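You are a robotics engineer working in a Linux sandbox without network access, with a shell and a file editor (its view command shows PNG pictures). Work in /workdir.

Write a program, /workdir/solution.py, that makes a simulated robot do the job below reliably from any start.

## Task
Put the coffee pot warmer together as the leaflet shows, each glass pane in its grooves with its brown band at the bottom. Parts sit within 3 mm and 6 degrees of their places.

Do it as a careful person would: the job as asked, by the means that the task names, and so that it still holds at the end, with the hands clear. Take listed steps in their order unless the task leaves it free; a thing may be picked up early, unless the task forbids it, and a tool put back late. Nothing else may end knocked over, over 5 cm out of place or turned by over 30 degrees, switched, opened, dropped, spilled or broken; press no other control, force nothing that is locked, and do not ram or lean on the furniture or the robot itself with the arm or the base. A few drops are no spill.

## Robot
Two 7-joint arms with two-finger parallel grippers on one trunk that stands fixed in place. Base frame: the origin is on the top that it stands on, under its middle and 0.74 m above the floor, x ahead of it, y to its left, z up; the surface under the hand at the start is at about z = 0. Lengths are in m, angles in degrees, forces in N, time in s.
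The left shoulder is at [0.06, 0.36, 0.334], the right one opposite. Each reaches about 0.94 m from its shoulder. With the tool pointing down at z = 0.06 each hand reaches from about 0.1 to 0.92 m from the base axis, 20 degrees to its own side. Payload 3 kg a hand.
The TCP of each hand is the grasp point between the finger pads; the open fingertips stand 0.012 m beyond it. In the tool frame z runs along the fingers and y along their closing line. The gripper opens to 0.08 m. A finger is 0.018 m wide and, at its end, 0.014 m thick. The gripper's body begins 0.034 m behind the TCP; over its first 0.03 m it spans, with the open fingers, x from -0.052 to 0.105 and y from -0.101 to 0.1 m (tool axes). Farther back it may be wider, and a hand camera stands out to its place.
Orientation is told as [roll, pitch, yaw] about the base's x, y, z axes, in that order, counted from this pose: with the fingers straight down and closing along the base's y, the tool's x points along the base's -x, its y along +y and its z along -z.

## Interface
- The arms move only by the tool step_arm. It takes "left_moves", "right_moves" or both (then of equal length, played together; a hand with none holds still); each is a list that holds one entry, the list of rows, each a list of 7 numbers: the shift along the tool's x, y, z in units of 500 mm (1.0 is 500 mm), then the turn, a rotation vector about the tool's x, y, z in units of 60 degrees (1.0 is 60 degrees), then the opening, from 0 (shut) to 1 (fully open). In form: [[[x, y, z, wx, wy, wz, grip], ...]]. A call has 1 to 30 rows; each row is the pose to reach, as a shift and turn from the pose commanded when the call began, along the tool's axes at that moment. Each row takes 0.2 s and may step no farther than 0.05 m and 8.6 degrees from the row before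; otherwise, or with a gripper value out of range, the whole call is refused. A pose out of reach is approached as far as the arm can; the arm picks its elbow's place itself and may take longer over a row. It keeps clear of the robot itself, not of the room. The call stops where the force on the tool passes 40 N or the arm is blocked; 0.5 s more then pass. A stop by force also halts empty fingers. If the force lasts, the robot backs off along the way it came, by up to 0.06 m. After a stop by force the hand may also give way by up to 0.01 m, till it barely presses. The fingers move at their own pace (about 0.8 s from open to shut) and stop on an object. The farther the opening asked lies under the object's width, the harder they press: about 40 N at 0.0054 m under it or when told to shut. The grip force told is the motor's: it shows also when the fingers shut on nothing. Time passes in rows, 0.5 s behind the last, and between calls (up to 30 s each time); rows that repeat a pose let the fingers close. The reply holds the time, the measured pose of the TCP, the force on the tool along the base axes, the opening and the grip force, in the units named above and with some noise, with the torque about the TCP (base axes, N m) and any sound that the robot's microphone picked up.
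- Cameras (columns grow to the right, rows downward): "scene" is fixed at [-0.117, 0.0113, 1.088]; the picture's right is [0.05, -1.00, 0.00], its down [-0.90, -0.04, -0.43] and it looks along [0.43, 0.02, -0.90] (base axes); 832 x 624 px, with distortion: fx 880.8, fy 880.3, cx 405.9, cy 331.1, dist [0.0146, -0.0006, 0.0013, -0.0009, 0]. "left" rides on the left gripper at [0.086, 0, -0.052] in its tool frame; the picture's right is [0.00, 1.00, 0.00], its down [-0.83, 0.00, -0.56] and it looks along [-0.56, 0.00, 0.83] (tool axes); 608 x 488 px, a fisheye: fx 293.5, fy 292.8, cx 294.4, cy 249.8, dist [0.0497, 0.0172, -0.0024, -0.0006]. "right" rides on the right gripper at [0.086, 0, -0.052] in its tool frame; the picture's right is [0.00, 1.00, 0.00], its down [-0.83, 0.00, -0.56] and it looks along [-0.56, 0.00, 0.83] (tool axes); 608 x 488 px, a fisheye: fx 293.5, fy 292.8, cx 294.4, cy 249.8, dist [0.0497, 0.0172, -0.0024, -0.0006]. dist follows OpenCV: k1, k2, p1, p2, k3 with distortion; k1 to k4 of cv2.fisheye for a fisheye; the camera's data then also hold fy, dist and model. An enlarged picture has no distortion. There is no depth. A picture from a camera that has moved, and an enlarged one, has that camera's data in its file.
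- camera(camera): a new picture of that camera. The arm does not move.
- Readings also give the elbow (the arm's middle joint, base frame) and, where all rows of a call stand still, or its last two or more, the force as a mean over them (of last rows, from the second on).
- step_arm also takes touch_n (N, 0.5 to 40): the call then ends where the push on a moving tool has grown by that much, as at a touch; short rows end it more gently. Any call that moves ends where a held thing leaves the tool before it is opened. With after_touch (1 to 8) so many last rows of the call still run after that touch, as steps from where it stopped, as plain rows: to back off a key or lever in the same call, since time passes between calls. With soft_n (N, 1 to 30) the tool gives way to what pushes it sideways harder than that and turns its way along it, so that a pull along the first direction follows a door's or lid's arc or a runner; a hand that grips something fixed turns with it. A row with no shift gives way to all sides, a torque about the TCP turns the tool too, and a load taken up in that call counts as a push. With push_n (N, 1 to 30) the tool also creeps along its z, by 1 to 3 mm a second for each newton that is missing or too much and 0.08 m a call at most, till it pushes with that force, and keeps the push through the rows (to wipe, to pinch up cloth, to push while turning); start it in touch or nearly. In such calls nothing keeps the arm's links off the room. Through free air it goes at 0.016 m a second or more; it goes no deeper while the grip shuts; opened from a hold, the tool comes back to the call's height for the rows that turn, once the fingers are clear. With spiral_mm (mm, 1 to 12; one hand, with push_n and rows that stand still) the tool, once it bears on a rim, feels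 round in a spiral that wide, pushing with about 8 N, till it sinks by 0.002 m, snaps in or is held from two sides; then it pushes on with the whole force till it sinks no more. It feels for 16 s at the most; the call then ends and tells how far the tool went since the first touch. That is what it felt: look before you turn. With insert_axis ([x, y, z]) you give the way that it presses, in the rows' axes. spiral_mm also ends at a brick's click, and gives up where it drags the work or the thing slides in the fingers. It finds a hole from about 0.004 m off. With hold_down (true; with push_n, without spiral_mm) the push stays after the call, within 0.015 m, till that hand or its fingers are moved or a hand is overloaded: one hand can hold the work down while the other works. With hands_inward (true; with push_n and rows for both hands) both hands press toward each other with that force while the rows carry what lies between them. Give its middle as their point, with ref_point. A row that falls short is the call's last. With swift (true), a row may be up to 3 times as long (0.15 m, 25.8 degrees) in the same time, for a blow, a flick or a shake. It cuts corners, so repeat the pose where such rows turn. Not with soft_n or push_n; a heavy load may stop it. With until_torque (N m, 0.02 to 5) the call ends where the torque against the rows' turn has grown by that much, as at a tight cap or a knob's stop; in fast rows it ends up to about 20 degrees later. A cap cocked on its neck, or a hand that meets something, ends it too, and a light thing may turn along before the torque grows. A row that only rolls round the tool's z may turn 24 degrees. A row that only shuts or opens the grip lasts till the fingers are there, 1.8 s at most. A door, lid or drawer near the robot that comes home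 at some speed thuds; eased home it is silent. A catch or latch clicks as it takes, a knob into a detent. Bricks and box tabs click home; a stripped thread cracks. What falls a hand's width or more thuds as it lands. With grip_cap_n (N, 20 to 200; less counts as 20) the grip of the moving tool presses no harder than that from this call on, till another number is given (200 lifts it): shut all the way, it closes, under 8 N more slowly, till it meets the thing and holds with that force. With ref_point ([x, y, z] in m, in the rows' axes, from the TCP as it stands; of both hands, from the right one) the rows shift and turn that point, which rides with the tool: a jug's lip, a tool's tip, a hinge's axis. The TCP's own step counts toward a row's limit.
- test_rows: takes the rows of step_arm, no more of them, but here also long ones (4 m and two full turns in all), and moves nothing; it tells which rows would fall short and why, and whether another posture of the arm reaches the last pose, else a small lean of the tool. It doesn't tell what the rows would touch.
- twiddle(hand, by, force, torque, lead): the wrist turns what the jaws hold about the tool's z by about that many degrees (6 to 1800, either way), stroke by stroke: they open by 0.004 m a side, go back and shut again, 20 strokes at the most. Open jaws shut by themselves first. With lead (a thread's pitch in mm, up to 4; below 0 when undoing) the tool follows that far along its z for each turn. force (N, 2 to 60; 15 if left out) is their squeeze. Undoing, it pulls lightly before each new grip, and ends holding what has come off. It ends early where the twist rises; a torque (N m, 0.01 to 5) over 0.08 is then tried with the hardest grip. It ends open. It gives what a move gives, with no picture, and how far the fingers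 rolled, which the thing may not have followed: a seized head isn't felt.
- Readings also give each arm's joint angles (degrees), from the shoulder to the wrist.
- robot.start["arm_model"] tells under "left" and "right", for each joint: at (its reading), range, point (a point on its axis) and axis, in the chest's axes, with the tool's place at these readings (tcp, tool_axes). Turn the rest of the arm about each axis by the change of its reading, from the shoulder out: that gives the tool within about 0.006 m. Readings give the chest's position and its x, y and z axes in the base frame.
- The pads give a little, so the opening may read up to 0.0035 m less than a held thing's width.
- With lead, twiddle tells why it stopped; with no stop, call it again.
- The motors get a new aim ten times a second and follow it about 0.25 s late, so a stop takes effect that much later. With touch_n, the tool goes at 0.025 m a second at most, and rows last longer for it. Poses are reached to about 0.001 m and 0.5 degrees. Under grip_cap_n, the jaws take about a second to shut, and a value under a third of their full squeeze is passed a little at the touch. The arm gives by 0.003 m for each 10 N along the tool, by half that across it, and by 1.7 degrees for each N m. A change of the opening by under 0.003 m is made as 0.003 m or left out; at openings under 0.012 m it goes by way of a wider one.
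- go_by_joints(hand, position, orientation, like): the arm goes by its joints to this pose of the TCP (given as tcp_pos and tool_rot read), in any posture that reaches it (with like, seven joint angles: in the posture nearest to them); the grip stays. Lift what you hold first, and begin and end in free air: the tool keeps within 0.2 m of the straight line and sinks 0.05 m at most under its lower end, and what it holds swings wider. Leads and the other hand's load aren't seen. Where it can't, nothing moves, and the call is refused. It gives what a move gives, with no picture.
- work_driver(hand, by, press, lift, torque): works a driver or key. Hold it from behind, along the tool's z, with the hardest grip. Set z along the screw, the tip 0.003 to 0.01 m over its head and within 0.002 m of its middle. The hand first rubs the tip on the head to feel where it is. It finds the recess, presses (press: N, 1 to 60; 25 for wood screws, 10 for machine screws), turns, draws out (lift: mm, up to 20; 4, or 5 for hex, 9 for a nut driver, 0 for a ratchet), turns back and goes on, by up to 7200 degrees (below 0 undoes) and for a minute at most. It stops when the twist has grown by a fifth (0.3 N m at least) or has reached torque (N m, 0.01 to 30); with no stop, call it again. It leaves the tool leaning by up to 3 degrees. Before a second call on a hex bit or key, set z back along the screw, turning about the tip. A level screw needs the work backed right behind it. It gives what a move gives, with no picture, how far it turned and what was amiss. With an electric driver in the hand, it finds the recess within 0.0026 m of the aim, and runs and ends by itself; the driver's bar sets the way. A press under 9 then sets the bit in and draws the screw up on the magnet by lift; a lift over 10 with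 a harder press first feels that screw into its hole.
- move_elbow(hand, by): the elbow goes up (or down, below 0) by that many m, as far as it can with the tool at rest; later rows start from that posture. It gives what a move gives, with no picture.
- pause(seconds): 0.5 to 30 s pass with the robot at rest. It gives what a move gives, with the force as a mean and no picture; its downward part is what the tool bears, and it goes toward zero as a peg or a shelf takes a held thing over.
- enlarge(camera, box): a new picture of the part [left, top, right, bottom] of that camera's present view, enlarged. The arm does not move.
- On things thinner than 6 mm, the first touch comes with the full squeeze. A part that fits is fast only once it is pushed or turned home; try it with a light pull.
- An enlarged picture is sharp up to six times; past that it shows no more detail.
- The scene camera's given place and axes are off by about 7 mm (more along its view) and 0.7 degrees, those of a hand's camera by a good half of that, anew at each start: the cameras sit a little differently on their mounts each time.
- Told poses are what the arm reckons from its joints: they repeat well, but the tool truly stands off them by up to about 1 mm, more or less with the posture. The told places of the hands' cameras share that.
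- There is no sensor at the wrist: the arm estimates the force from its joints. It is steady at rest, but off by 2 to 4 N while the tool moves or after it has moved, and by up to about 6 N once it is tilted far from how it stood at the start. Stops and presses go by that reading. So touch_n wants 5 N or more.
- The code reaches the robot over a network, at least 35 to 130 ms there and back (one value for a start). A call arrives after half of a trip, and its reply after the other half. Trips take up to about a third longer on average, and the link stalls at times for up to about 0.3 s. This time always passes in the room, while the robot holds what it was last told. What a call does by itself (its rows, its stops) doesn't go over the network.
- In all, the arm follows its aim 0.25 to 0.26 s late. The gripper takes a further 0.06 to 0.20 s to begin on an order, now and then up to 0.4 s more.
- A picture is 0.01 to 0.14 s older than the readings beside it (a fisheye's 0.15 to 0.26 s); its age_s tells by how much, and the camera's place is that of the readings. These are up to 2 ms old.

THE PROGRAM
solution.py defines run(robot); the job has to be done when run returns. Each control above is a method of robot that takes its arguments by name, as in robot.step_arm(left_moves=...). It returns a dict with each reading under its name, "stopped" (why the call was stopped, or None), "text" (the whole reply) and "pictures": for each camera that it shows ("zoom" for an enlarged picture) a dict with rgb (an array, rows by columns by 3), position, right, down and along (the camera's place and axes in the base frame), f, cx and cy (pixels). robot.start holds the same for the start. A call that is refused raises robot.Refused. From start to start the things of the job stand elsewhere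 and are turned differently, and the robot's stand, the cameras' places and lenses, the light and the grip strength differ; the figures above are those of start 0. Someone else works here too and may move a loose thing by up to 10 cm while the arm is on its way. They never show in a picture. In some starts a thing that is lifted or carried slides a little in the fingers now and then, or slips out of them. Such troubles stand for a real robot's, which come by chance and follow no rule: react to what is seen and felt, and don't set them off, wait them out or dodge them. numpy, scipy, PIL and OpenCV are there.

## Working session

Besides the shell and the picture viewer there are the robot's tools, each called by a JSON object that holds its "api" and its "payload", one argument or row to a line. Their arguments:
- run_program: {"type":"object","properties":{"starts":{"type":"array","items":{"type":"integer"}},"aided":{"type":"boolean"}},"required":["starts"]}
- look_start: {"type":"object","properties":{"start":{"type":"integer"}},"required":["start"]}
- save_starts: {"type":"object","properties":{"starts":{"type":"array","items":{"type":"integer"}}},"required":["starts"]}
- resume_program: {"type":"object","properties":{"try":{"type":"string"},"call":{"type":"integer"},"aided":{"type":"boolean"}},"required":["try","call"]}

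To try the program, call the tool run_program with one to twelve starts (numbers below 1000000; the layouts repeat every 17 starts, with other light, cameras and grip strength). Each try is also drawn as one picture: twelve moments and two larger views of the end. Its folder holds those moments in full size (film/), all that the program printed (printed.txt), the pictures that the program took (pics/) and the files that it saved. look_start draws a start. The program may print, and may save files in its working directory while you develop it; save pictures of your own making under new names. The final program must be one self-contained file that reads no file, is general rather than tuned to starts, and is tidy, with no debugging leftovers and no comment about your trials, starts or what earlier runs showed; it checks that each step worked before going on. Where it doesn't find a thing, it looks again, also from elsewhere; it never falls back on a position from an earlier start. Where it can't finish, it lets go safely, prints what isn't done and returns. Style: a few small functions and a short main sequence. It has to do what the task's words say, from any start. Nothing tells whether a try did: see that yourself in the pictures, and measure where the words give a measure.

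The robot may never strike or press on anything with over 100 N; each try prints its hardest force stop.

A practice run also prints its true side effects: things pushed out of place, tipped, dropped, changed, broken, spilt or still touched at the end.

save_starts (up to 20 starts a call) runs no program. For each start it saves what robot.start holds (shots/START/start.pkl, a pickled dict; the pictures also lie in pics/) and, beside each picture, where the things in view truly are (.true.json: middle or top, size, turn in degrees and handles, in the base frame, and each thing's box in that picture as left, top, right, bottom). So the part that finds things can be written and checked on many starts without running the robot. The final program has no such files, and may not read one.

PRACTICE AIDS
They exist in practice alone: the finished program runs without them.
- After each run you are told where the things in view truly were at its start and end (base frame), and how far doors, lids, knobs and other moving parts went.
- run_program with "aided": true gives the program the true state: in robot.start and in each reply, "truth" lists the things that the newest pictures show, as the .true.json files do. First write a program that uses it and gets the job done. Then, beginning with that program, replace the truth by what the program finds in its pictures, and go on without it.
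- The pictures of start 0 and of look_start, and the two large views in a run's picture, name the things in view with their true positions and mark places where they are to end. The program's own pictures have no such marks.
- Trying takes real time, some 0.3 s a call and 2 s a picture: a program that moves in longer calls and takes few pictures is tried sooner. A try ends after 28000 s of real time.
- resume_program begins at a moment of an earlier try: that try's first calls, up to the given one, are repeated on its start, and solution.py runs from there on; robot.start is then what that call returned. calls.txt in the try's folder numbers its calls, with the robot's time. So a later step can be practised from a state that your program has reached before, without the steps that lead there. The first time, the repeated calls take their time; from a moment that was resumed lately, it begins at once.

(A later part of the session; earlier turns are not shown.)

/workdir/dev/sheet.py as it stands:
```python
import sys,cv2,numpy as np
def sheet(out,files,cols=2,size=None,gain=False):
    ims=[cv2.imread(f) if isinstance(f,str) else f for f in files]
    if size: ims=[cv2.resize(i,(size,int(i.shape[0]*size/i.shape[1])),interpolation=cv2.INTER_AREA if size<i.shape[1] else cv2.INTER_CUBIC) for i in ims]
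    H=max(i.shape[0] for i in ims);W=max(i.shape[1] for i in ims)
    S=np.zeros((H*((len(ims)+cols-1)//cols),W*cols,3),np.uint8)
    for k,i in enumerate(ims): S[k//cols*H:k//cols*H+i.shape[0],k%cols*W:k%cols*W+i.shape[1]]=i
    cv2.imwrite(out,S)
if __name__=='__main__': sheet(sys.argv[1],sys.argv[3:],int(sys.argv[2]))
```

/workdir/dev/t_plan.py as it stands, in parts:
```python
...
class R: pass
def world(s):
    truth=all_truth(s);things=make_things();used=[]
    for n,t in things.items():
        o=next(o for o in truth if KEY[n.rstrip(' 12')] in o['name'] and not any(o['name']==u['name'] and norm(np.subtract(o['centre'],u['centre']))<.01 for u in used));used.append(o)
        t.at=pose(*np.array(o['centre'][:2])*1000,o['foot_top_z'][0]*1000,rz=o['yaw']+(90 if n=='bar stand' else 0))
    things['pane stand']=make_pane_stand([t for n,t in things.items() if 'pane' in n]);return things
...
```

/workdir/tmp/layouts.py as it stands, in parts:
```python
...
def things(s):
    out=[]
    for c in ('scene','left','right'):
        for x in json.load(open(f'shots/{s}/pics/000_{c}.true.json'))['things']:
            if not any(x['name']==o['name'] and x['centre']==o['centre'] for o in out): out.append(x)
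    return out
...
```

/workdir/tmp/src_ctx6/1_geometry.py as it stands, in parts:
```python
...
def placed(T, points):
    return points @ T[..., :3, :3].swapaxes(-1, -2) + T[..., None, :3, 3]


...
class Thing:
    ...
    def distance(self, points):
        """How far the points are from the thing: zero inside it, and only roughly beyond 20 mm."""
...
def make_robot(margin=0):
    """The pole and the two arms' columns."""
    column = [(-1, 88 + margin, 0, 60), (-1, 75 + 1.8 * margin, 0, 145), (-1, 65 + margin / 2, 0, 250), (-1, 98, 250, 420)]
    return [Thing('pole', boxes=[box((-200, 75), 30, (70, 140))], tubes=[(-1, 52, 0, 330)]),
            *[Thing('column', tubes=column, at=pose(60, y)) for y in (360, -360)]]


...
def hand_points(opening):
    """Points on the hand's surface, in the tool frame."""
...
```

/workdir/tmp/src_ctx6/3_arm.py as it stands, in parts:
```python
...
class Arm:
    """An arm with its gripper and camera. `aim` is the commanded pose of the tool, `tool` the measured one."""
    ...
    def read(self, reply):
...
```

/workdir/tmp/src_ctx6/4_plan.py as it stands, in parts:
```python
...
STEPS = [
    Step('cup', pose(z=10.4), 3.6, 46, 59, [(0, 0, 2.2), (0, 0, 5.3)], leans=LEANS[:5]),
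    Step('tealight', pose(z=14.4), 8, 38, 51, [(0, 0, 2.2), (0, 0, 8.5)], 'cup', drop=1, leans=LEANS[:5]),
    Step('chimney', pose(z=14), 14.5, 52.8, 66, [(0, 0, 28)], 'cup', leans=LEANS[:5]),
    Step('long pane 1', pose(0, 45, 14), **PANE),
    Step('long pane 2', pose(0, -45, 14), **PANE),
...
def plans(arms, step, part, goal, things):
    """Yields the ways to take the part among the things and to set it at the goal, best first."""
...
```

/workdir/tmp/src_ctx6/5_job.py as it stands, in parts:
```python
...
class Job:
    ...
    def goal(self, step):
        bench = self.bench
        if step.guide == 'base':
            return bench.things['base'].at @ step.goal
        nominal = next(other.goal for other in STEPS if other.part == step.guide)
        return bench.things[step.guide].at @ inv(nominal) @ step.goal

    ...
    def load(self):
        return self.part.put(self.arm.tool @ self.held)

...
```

```bash
cd /workdir; grep -h FITTED runs/01[67]_*/log.txt | sed 's/.*FITTED //' | sort | awk '{print}' | grep -E "chimney|cup|frame" | cut -c1-70 | head -60; grep -n "chimney" runs/017_start71/log.txt | cut -c1-170 | head -12
```

```text
chimney [ 0.15  0.23  0.    0.    0.   -0.  ]
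chimney [ 0.24 -0.05  0.    0.    0.    0.  ]
chimney [ 0.25 -1.41  0.    0.    0.    0.  ]
chimney [ 0.26 -0.73  0.    0.    0.   -0.  ]
chimney [ 0.27 -1.11  0.    0.    0.   -0.  ]
chimney [ 0.73 -0.62  0.    0.    0.   -0.  ]
chimney [ 1.07 -0.75  0.    0.    0.   -0.  ]
chimney [ 1.11 -0.45  0.    0.    0.   -0.  ]
chimney [ 1.36 -1.03  0.    0.    0.    0.  ]
chimney [ 1.62 -0.42  0.    0.    0.    0.  ]
chimney [-0.15  0.79  0.    0.    0.    0.  ]
chimney [-0.16 -0.51  0.    0.    0.    0.  ]
chimney [-0.17 -1.1   0.    0.    0.   -0.  ]
chimney [-0.26  0.47  0.    0.    0.    0.  ]
chimney [-0.47 -0.17  0.    0.    0.    0.  ]
chimney [-0.7  0.2  0.   0.   0.   0. ]
chimney [0.54 0.24 0.   0.   0.   0.  ]
chimney [0.69 0.1  0.   0.   0.   0.  ]
cup [ 0.06 -0.36  0.    0.    0.    0.  ]
cup [ 0.2  -0.35  0.    0.    0.   -0.  ]
cup [ 0.3  -0.43  0.    0.    0.    0.  ]
cup [ 0.3  -0.61  0.    0.    0.    0.  ]
cup [ 0.34 -0.54  0.    0.    0.    0.  ]
cup [ 0.35  0.17  0.    0.    0.   -0.  ]
cup [ 0.45 -0.17  0.    0.    0.   -0.  ]
cup [ 0.48 -0.46  0.    0.    0.    0.  ]
cup [ 0.65 -0.68  0.    0.    0.   -0.  ]
cup [ 0.67 -0.06  0.    0.    0.    0.  ]
cup [ 0.91 -0.18  0.    0.    0.   -0.  ]
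cup [-0.13 -0.14  0.    0.    0.   -0.  ]
cup [-0.17  0.74  0.    0.    0.   -0.  ]
cup [-0.26 -0.09  0.    0.    0.    0.  ]
cup [-0.39  0.2   0.    0.    0.    0.  ]
cup [-0.44  0.2   0.    0.    0.    0.  ]
cup [0.03 0.24 0.   0.   0.   0.  ]
cup [0.06 0.5  0.   0.   0.   0.  ]
cup [0.46 0.43 0.   0.   0.   0.  ]
frame [ 0.11 -0.    0.    0.    0.   -0.17]
frame [ 0.18 -0.34  0.    0.    0.    0.07]
frame [ 0.18 -0.45  0.    0.    0.   -0.18]
frame [ 0.28 -0.51  0.    0.    0.   -0.12]
frame [ 0.46  0.2   0.    0.    0.   -0.19]
frame [ 0.58 -0.1   0.    0.    0.    0.08]
frame [ 0.74  0.16  0.    0.    0.   -0.06]
frame [-0.06  0.35  0.    0.    0.    0.17]
frame [-0.16 -0.24  0.    0.    0.    0.22]
frame [-0.17 -0.27  0.    0.    0.    0.07]
frame [-0.52 -0.3   0.    0.    0.    0.13]
frame [-0.56  0.06  0.    0.    0.    0.02]
frame [-0.57  0.02  0.    0.    0.    0.04]
31:[108s c59]   search chimney 0.82 at[275.57 255.23  -0.21   0.  ] err[ 0.6 -0.7 -0.6] tilt0
96:[307s c155]   search chimney 0.82 at[275.55 255.23  -0.22   0.  ] err[ 0.6 -0.7 -0.6] tilt0
135:[464s c230]   v44 settle chimney 0.71 d[ 0.23  1.98  0.67  0.03 -0.17 -0.  ] err[0.7 1.2 0.1] tilt0
136:[466s c233]   v45 settle chimney 0.70 d[-0.01 -0.12  0.02  0.01 -0.03 -0.  ] err[0.7 1.1 0.1] tilt0
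138:[472s c238]   v46 find_in_fingers chimney 0.57 d[-0.52  0.2   0.83 -0.22 -0.49 -0.  ] err[0.1 0.  1.5] tilt0
139:[473s c239] TOOK chimney ('right', np.float64(7.7), np.float64(0.0), array([ 0.,  0., 40.,  0., -0.,  0.]))
140:[478s c242]   v47 find_in_fingers chimney 0.67 d[-0.01  0.16  0.   -0.02  0.    0.  ] err[-0.   1.1  0.8] tilt1
142:[485s c246]   v48 find_in_fingers chimney 0.69 d[-0.11  0.49 -0.12  0.08  0.    0.  ] err[-0.5  1.   1.4] tilt1
151:[498s c257]   v49 settle chimney 0.73 d[-0.42  2.73 -0.26  1.97  0.6   0.  ] err[ 1.9  1.3 -0.3] tilt0
152:[498s c257] TROUBLE the chimney is not seen in its place
165:[554s c287]   search chimney 0.62 at[316.77 -76.46  -0.19   0.  ] err[  0.8   4.5 -14.5] tilt0
166:[602s c295]   v54 settle chimney 0.18 d[-0.97 -4.58 -0.14 -0.01 -0.02  0.  ] err[ -0.2  -0.  -14.7] tilt0
```

```bash
cd /workdir; export OMP_NUM_THREADS=1; cat dev/t_plan.py; cat dev/off.py; grep -E "search|TOOK|aside|TROUBLE|test:" runs/017_start74/log.txt | cut -c1-230 | head -50
```

```text
exec(open('/workdir/dev/off.py').read())
class R: pass
def world(s):
    truth=all_truth(s);things=make_things();used=[]
    for n,t in things.items():
        o=next(o for o in truth if KEY[n.rstrip(' 12')] in o['name'] and not any(o['name']==u['name'] and norm(np.subtract(o['centre'],u['centre']))<.01 for u in used));used.append(o)
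        t.at=pose(*np.array(o['centre'][:2])*1000,o['foot_top_z'][0]*1000,rz=o['yaw']+(90 if n=='bar stand' else 0))
    things['pane stand']=make_pane_stand([t for n,t in things.items() if 'pane' in n]);return things
if __name__=='__main__':
  for s in map(int,sys.argv[1:]):
    r=R();r.start=pickle.load(open(f'/workdir/shots/{s}/start.pkl','rb'));arms=[Arm(r,'left'),Arm(r,'right')];things=world(s);fix=make_robot();out=[];t0=time.time()
    def desc(b): lean=np.degrees(np.arccos(-b.grasp[2,2]));return f'{b.arm.side[0]}{b.cost:.0f}'+(f'/{lean:.0f}°' if lean>1 else '')+(f'x{abs(b.grasp[0,3]):.0f}' if abs(b.grasp[0,3])>5 else '')+('T' if abs(b.spin[0,1])>.1 and 'bar' in st.part else '')
    start={n:t.at for n,t in things.items()}
    for st in STEPS:
        p=things[st.part];oth=[t for t in things.values() if t is not p];goal=things['base'].at@st.goal
        pl=list(islice(plans(arms,st,p,goal,oth),1))
        o=desc(pl[0]) if pl else '-'
        if not pl or pl[0].cost>15:
            pl=list(islice(plans(arms,replace(st,leans=LEANS),p,raised(p.at,100),[t.put(start[t.name]) for t in oth]),1));o=st.part.upper()+f'({o}; early {desc(pl[0]) if pl else None})'
        out.append(o);p.at=goal
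    print(s,' '.join(out),f'{time.time()-t0:.0f}s',flush=True)
"""offline helpers: load src modules + saved pictures"""
import pickle,glob,sys,time,os
sys.path.insert(0,'/workdir/dev')
for f in sorted(glob.glob('/workdir/src/[0-9]_*.py')): exec(compile(open(f).read(),f,'exec'))
from sheet import sheet
np.set_printoptions(suppress=True,linewidth=200,precision=2)
class FakeArm:
    def __init__(s): s.mount=pose();s.table_colour=None
def toolpose(l,h):
    T=pose(*np.array(l[h+'_tcp_pos'])*1000);T[:3,:3]=Rotation.from_euler('xyz',l[h+'_tool_rot'],degrees=True).as_matrix()@np.diag([-1.,1,-1]);return T
def load(f,arms):
    d=pickle.load(open(f,'rb'));l=d['last'];p=d['pic']
    h=min(('left','right'),key=lambda h:norm(np.array(l[h+'_tcp_pos'])-p['position']))
    a=arms.setdefault(h,FakeArm());a.tool=toolpose(l,h);a.width=l[h+'_gripper_width']*1000
    v=View(p,a);v.last=l;v.raw=p['rgb']
    if a.table_colour is None: a.table_colour=np.median(v.rgb.reshape(-1,3),0)+4
    return v
def overlay(v,things,others=None,z=2,raw=None):
    im=cv2.resize((v.raw if raw is None else raw)[...,::-1],None,fx=z,fy=z,interpolation=cv2.INTER_CUBIC)
    for t in things:
        e=visible_edges(t,v,[o for o in (things if others is None else others) if o is not t])
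        if len(e):
            uv=v.project(placed(t.at,e[:,:3]))[0];w=v.edge_points(e,t.at,.15)[2]
            for p,ww in zip(uv,w): cv2.circle(im,tuple(((p+.5)*z*16-8).astype(int)),10*z,(0,255,0) if ww>.4 else (0,0,255),-1,cv2.LINE_AA,4)
    return im
KEY={'base':'warmer base','frame':'crown','leaflet':'leaflet','bar stand':'bar stand','long pane':'orange','short pane':'green','cup':'candle cup','tealight':'tealight','long bar':'long brass','short bar':'short brass','chimney':'chimney'}
def truth_err(t,truth):
    key=KEY[t.name.rstrip(' 12')];c=[o for o in truth if key in o['name']]
    if not c: return None
    o=min(c,key=lambda o:norm(np.array(o['centre'][:2])*1000-t.at[:2,3]))
    yaw=np.degrees(np.arctan2(t.at[1,0],t.at[0,0]))
    return np.r_[t.at[:2,3]-np.array(o['centre'][:2])*1000,t.at[2,3]-o['foot_top_z'][0]*1000,0 if t.tubes else (yaw-o['yaw']+45)%90-45]
def sdir(s): return f'/workdir/runs/00{4 if s<9 else 5}_start{17+s}'
def all_truth(s):
    out={}
    for f in glob.glob(sdir(s)+'/survey*.pkl'):
        for o in pickle.load(open(f,'rb'))['last']['truth']: out[o['name'],tuple(o['centre'])]=o
    for o in pickle.load(open(sdir(s)+'/truth0.pkl','rb')): out[o['name'],tuple(o['centre'])]=o
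    return list(out.values())
[50s c28]   search base 0.74 at[312.81  69.06  -0.87 -90.35] 
[110s c59]   search frame 0.86 at[ 441.47 -210.69    0.32  173.9 ] err[ 0.5 -1.7  0.3] tilt0
[110s c59]   search leaflet 0.74 at[652.27  24.26   0.   -89.71] err[  8.3  -9.7 -67.6] tilt0
[110s c59]   search bar stand 0.69 at[ 276.07 -120.69    0.03   -0.08] err[ 1.1 -0.7  0. ] tilt0
[110s c59]   search long pane 1 0.77 at[345.16 243.24   5.98  72.36] err[ 1.2 -0.8 -0.1] tilt0
[110s c59]   search long pane 2 0.76 at[ 305.97  256.71    5.85 -107.64] err[ 0.7  0.4 -0.2] tilt0
[110s c59]   search short pane 1 0.75 at[267.97 266.62   6.03  71.85] err[ 0.  -1.4 -0. ] tilt0
[110s c59]   search short pane 2 0.66 at[230.7  278.55   5.97  71.73] err[ 0.3 -1.3 -0.1] tilt0
[110s c59]   search cup 0.76 at[293.08 414.39   0.12  -0.  ] err[ 1.1 -2.6  0.1] tilt0
[110s c59]   search tealight 0.73 at[452.69 -40.5    0.06  -0.  ] err[ 1.7 -1.5  0.1] tilt0
[110s c59]   search long bar 0.78 at[136.53 159.89  -0.17  70.33] err[ 0.5 -0.1 -0.3] tilt0
[110s c59]   search short bar 0.71 at[453.65  45.5   -0.1  131.8 ] err[ 0.7 -1.5 -0.2] tilt0
[110s c59]   search chimney 0.83 at[479.48 319.87  -0.07   0.  ] err[ 1.4 -3.1 -0.4] tilt0
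[151s c63] test: right hand would fall short: row 11, 12, 13, 14, 15, 16 (row 11: the arm would meet the other arm; short by 0.147 m and 173.0 degrees; another posture of the arm reaches 
[174s c77] TOOK cup ('right', np.float64(13.7), np.float64(-120.0), array([ 0.62,  0.  , 18.91,  0.  , 12.  ,  0.  ]))
[220s c108] TOOK tealight ('right', np.float64(8.4), np.float64(0.0), array([ 0. ,  0. , 20.5,  0. , -0. ,  0. ]))
[275s c143] TOOK chimney ('left', np.float64(5.5), np.float64(0.0), array([ 0.,  0., 40.,  0., -0.,  0.]))
[332s c178] TOOK long pane 1 ('right', np.float64(5.1), np.float64(0.0), array([ 0.,  0., 63.,  0., -0.,  0.]))
[375s c210] TOOK long pane 2 ('right', np.float64(6.1), np.float64(180.0), array([ 0.,  0., 63.,  0., -0.,  0.]))
[416s c242] TOOK short pane 1 ('right', np.float64(7.5), np.float64(0.0), array([ 0.,  0., 63.,  0., -0.,  0.]))
[444s c262] test: right hand would fall short: row 11, 12, 13, 14, 15 (row 11: the arm would meet the robot's body; short by 0.004 m and 0.0 degrees; another posture of the arm reaches the
[444s c263] test: right hand would fall short: row 11, 12, 13, 14, 15 (row 11: the arm would meet the robot's body; short by 0.004 m and 0.0 degrees; another posture of the arm reaches the
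[444s c264] test: right hand would fall short: row 11, 12, 13, 14, 15, 16, 17, 18, 19, 20, 21, 22, 23, 24 (row 11: the arm would meet the robot's body; short by 0.006 m and 1.0 degrees; an
[444s c265] test: right hand would fall short: row 11, 12, 13, 14, 15, 16, 17, 18, 19, 20, 21, 22, 23, 24 (row 11: the arm would meet the robot's body; short by 0.006 m and 1.0 degrees; an
[444s c266] test: right hand would fall short: row 11, 12, 13, 14 (row 11: the arm would meet the robot's body; short by 0.011 m and 1.0 degrees; another posture of the arm reaches the las
[444s c267] test: right hand would fall short: row 11, 12, 13, 14 (row 11: the arm would meet the robot's body; short by 0.011 m and 1.0 degrees; another posture of the arm reaches the las
[444s c268] test: right hand would fall short: row 11, 12, 13, 14 (row 11: the arm would meet the robot's body; short by 0.01 m and 0.0 degrees; another posture of the arm reaches the last
[444s c269] test: right hand would fall short: row 11, 12, 13, 14 (row 11: the arm would meet the robot's body; short by 0.01 m and 0.0 degrees; another posture of the arm reaches the last
[444s c270] test: right hand would fall short: row 11, 12, 13 (row 11: the arm would meet the robot's body; short by 0.015 m and 0.0 degrees; another posture of the arm reaches the last po
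[444s c271] test: right hand would fall short: row 11, 12, 13 (row 11: the arm would meet the robot's body; short by 0.015 m and 0.0 degrees; another posture of the arm reaches the last po
[444s c272] test: right hand would fall short: row 11, 12, 13, 14 (row 11: the arm would meet the robot's body; short by 0.011 m and 1.0 degrees; another posture of the arm reaches the las
[444s c273] test: right hand would fall short: row 11, 12, 13, 14 (row 11: the arm would meet the robot's body; short by 0.011 m and 1.0 degrees; another posture of the arm reaches the las
[444s c274] test: right hand would fall short: row 11, 12, 13 (row 11: the arm would meet the robot's body; short by 0.017 m and 1.0 degrees; another posture of the arm reaches the last po
[444s c275] test: right hand would fall short: row 11, 12, 13 (row 11: the arm would meet the robot's body; short by 0.017 m and 1.0 degrees; another posture of the arm reaches the last po
[444s c276] test: right hand would fall short: row 11, 12, 13, 14 (row 11: the arm would meet the robot's body; short by 0.02 m and 0.0 degrees; another posture of the arm reaches the last
[444s c277] test: right hand would fall short: row 11, 12, 13, 14 (row 11: the arm would meet the robot's body; short by 0.02 m and 0.0 degrees; another posture of the arm reaches the last
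[444s c278] test: right hand would fall short: row 11, 12, 13 (row 11: the arm would meet the robot's body; short by 0.003 m and 2.0 degrees; another posture of the arm reaches the last po
[444s c279] test: right hand would fall short: row 11, 12, 13 (row 11: the arm would meet the robot's body; short by 0.003 m and 2.0 degrees; another posture of the arm reaches the last po
[444s c280] test: right hand would fall short: row 11, 12, 13 (row 11: the arm would meet the robot's body; short by 0.017 m and 1.0 degrees; another posture of the arm reaches the last po
[444s c281] test: right hand would fall short: row 11, 12, 13 (row 11: the arm would meet the robot's body; short by 0.017 m and 1.0 degrees; another posture of the arm reaches the last po
[444s c282] test: right hand would fall short: row 11, 12, 13 (row 11: the arm would meet the robot's body; short by 0.008 m and 4.0 degrees; another posture of the arm reaches the last po
[444s c283] test: right hand would fall short: row 11, 12, 13 (row 11: the arm would meet the robot's body; short by 0.008 m and 4.0 degrees; another posture of the arm reaches the last po
[444s c284] test: right hand would fall short: row 12, 13 (row 12: the arm would meet the robot's body; short by 0.021 m and 1.0 degrees; another posture of the arm reaches the last pose)
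[444s c285] test: right hand would fall short: row 12, 13 (row 12: the arm would meet the robot's body; short by 0.021 m and 1.0 degrees; another posture of the arm reaches the last pose)
[444s c286] test: right hand would fall short: row 11, 12, 13 (row 11: the arm would meet the robot's body; short by 0.008 m and 4.0 degrees; another posture of the arm reaches the last po
[444s c287] test: right hand would fall short: row 11, 12, 13 (row 11: the arm would meet the robot's body; short by 0.008 m and 4.0 degrees; another posture of the arm reaches the last po
[444s c288] test: right hand would fall short: row 11, 12, 13 (row 11: the arm would meet the robot's body; short by 0.015 m and 0.0 degrees; another posture of the arm reaches the last po
[444s c289] test: right hand would fall short: row 11, 12, 13 (row 11: the arm would meet the robot's body; short by 0.015 m and 0.0 degrees; another posture of the arm reaches the last po
[444s c290] test: right hand would fall short: row 11, 12, 13 (row 11: the arm would meet the robot's body; short by 0.011 m and 5.0 degrees; another posture of the arm reaches the last po
[444s c291] test: right hand would fall short: row 11, 12, 13 (row 11: the arm would meet the robot's body; short by 0.011 m and 5.0 degrees; another posture of the arm reaches the last po
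```

```bash
cd /workdir; export OMP_NUM_THREADS=1; cat > dev/t_intr.py <<'E'
sys_argv=None
import sys; B=sys.argv[1:]; sys.argv=['x']
exec(open('/workdir/dev/t_plan.py').read().split("if __name__")[0])
ROB=make_robot(16)
def intr(T,op): 
    h=placed(T,hand_points(op)); return sum((t.distance(h)<4).sum() for t in ROB)
for s in map(int,B):
    r=R();r.start=pickle.load(open(f'/workdir/shots/{s}/start.pkl','rb'));arms=[Arm(r,'left',{}),Arm(r,'right',{})];things=world(s);out=[];t0=time.time()
    for st in STEPS:
        p=things[st.part];oth=[t for t in things.values() if t is not p];goal=things['base'].at@st.goal
        def desc(b): lean=np.degrees(np.arccos(-b.grasp[2,2]));return f'{b.arm.side[0]}{b.cost:.0f}'+(f'/{lean:.0f}°' if lean>1 else '')+(f'x{abs(b.grasp[0,3]):.0f}' if abs(b.grasp[0,3])>5 else '')+('T' if abs(b.spin[0,1])>.1 and 'bar' in st.part else '')
        g=plans(arms,st,p,goal,oth);b=next(g,None)
        if b is None: o=st.part.upper()+'-'
        else:
            n=intr(p.at@b.spin@b.grasp,st.opening),intr(b.goal@b.grasp,st.opening);o=desc(b)
            if sum(n):
                c=next((c for c in g if intr(p.at@c.spin@c.grasp,st.opening)+intr(c.goal@c.grasp,st.opening)==0),None)
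                o=f'{st.part.upper()}({o} n{n[0]},{n[1]} free:{c and desc(c)})'
        out.append(o);p.at=goal
    print(s,' '.join(out),f'{time.time()-t0:.0f}s',flush=True)
E
(python dev/t_intr.py 0 1 2 3 4 5 6 7 8 > tmp/i1.txt &  python dev/t_intr.py 9 10 11 12 13 14 15 16 > tmp/i2.txt; wait); cat tmp/i1.txt tmp/i2.txt;  grep -E "TOOK|aside|TROUBLE" runs/017_start74/log.txt | cut -c1-200 | tail -12
```

```text
0 r11 l9 r8 r5 l5 r6 r4 l5 l10x25 l7x17 15s
1 l9 l9 CHIMNEY(l25/24° n15,0 free:None) r5 r6 r6 r4 l5 l21/35°x51 l12/12°x17 36s
2 r10 r12 r8 r5 l5 r6 r4 l5 l19/24°x38T l8x17 31s
3 l7 r11 r8 l5 l5 l5 r5 r14/24° l12/12°x13T l10x17 18s
4 CUP(l15/12° n1,0 free:None) l8 r7 l5 l5 l5 l5 l7x20 l9 r25/55°x28T 37s
5 r8 l11/12° r5 l5 l5 l5 r4 l5 l15/35°x39 l9x17 25s
6 r13/12° r8 l5 r6 r5 SHORT PANE 1(r34/24°x26 n16,0 free:None) r7 r5 r8 r9x17 17s
7 r7 TEALIGHT(r24/12° n6,0 free:None) r8/12° r5 r5 r5 r4 r5 r8 r11x17 15s
8 r10 l9 l5 l5 l5 l5 l4 l5 LONG BAR- l14x25 49s
9 r12/12° l9 r9/12° l6 l6 l9 l5 l5 l20/12°T SHORT BAR- 50s
10 r8 TEALIGHT- r5 r5 l5 r6 r4 l5 l6 l18/24°x26T 28s
11 r9 l11/12° r5 l5 l5 l6 r5 l6 l8 l13x17 19s
12 r12 l9 r9 l5 l5 l5 r4 l5 l12 r15/12°x26T 24s
13 l11/12° l12 l8/12° l5 l7 l6 l4 r9/12° l21/12°x38T r19/45°x27 41s
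14 r12/12° TEALIGHT(r43/12° n50,0 free:None) r8/12° l6 l5 l8 r5 l5 l7x12 l15/24°x26 23s
15 l9 r9 l15/24° r5 r5 r6 r4 r6 r16/24°x38T l9x17 22s
16 l9 r8 r6 r5 r5 r6 r4 l5 l9x25 l10x17 15s
[375s c210] TOOK long pane 2 ('right', np.float64(6.1), np.float64(180.0), array([ 0.,  0., 63.,  0., -0.,  0.]))
[416s c242] TOOK short pane 1 ('right', np.float64(7.5), np.float64(0.0), array([ 0.,  0., 63.,  0., -0.,  0.]))
[444s c291] TOOK short pane 2 None
[478s c304] TOOK short pane 2 ('right', np.float64(27.4), np.float64(180.0), array([26.72,  0.  , 65.99,  0.  , 35.  ,  0.  ]))
[496s c316] TROUBLE the short pane 2 is not seen where it was set down
[600s c356] TOOK short pane 2 None
[600s c356] NOTE aside short pane 2 False
[600s c356] TROUBLE the short pane 2 cannot be reached
[704s c392] TOOK short pane 2 None
[704s c392] NOTE aside short pane 2 False
[704s c392] TROUBLE the short pane 2 cannot be reached
[862s c452] TROUBLE not found: short pane 2
```

```bash
cd /workdir; export OMP_NUM_THREADS=1; grep -n "settle short pane 2" runs/017_start63/log.txt | head -2; grep -n "settle long pane 1" runs/017_start65/log.txt | head -2;  python - <<'E'
import pickle
d=pickle.load(open('/workdir/runs/017_start63/v001.pkl','rb'))
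for o in d['truth']: print(o)
E
```

```text
142:[482s c277]   v49 settle short pane 2 0.74 d[-2.39 -1.93 -0.05 -0.38  0.02 -0.73] err[-0.2  1.4 -0.2] tilt0
143:[485s c280]   v50 settle short pane 2 0.73 d[ 0.08  0.11  0.23  0.11 -0.11  0.08] err[-0.1  1.4  0.1] tilt0
99:[383s c199]   v36 settle long pane 1 0.88 d[ 0.09 -0.88  0.27 -1.23 -0.03 -0.03] err[ 0.3 -1.1  0.2] tilt0
100:[387s c202]   v37 settle long pane 1 0.74 d[-0.2  -0.14 -0.14 -0.04 -0.09 -0.01] err[ 0.1 -0.9  0.1] tilt0
{'name': 'brass candle cup', 'centre': [0.188, 0.216, 0.006], 'size': [0.046, 0.046, 0.012], 'yaw': -117.0, 'tilt': 0, 'foot_top_z': [0.0, 0.013]}
{'name': 'white tealight', 'centre': [0.169, -0.102, 0.008], 'size': [0.038, 0.038, 0.016], 'yaw': 173.0, 'tilt': 0, 'foot_top_z': [0.0, 0.017]}
{'name': 'short glass chimney', 'centre': [0.245, 0.315, 0.023], 'size': [0.053, 0.053, 0.046], 'yaw': 152.0, 'tilt': 0, 'foot_top_z': [0.0, 0.046]}
{'name': 'short green glass pane', 'centre': [0.376, 0.128, 0.04], 'size': [0.082, 0.004, 0.068], 'yaw': -87.0, 'tilt': 0, 'foot_top_z': [0.006, 0.074]}
{'name': 'short green glass pane', 'centre': [0.416, 0.13, 0.04], 'size': [0.082, 0.004, 0.068], 'yaw': -87.0, 'tilt': 0, 'foot_top_z': [0.006, 0.074]}
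{'name': 'long orange glass pane', 'centre': [0.456, 0.133, 0.04], 'size': [0.122, 0.004, 0.068], 'yaw': -87.0, 'tilt': 0, 'foot_top_z': [0.006, 0.074]}
{'name': 'long orange glass pane', 'centre': [0.496, 0.135, 0.04], 'size': [0.122, 0.004, 0.068], 'yaw': -87.0, 'tilt': 0, 'foot_top_z': [0.006, 0.074]}
{'name': 'bronze crown frame', 'centre': [0.427, -0.234, 0.008], 'size': [0.15, 0.11, 0.016], 'yaw': 152.0, 'tilt': 0, 'foot_top_z': [0.0, 0.016]}
{'name': 'long brass grate bar', 'centre': [0.177, -0.217, 0.016], 'size': [0.135, 0.005, 0.018], 'yaw': -122.0, 'tilt': 0, 'foot_top_z': [0.007, 0.025]}
{'name': 'short brass grate bar', 'centre': [0.191, 0.048, 0.009], 'size': [0.095, 0.005, 0.018], 'yaw': 75.0, 'tilt': 0, 'foot_top_z': [0.0, 0.018]}
{'name': 'beech pane stand', 'centre': [0.436, 0.132, 0.01], 'size': [0.064, 0.152, 0.02], 'yaw': -87.0, 'tilt': 0, 'foot_top_z': [0.0, 0.02]}
```

```bash
cd /workdir; export OMP_NUM_THREADS=1; python dev/show.py 17:63 49r 50r 1r 2r
```

```text
(no output)
```

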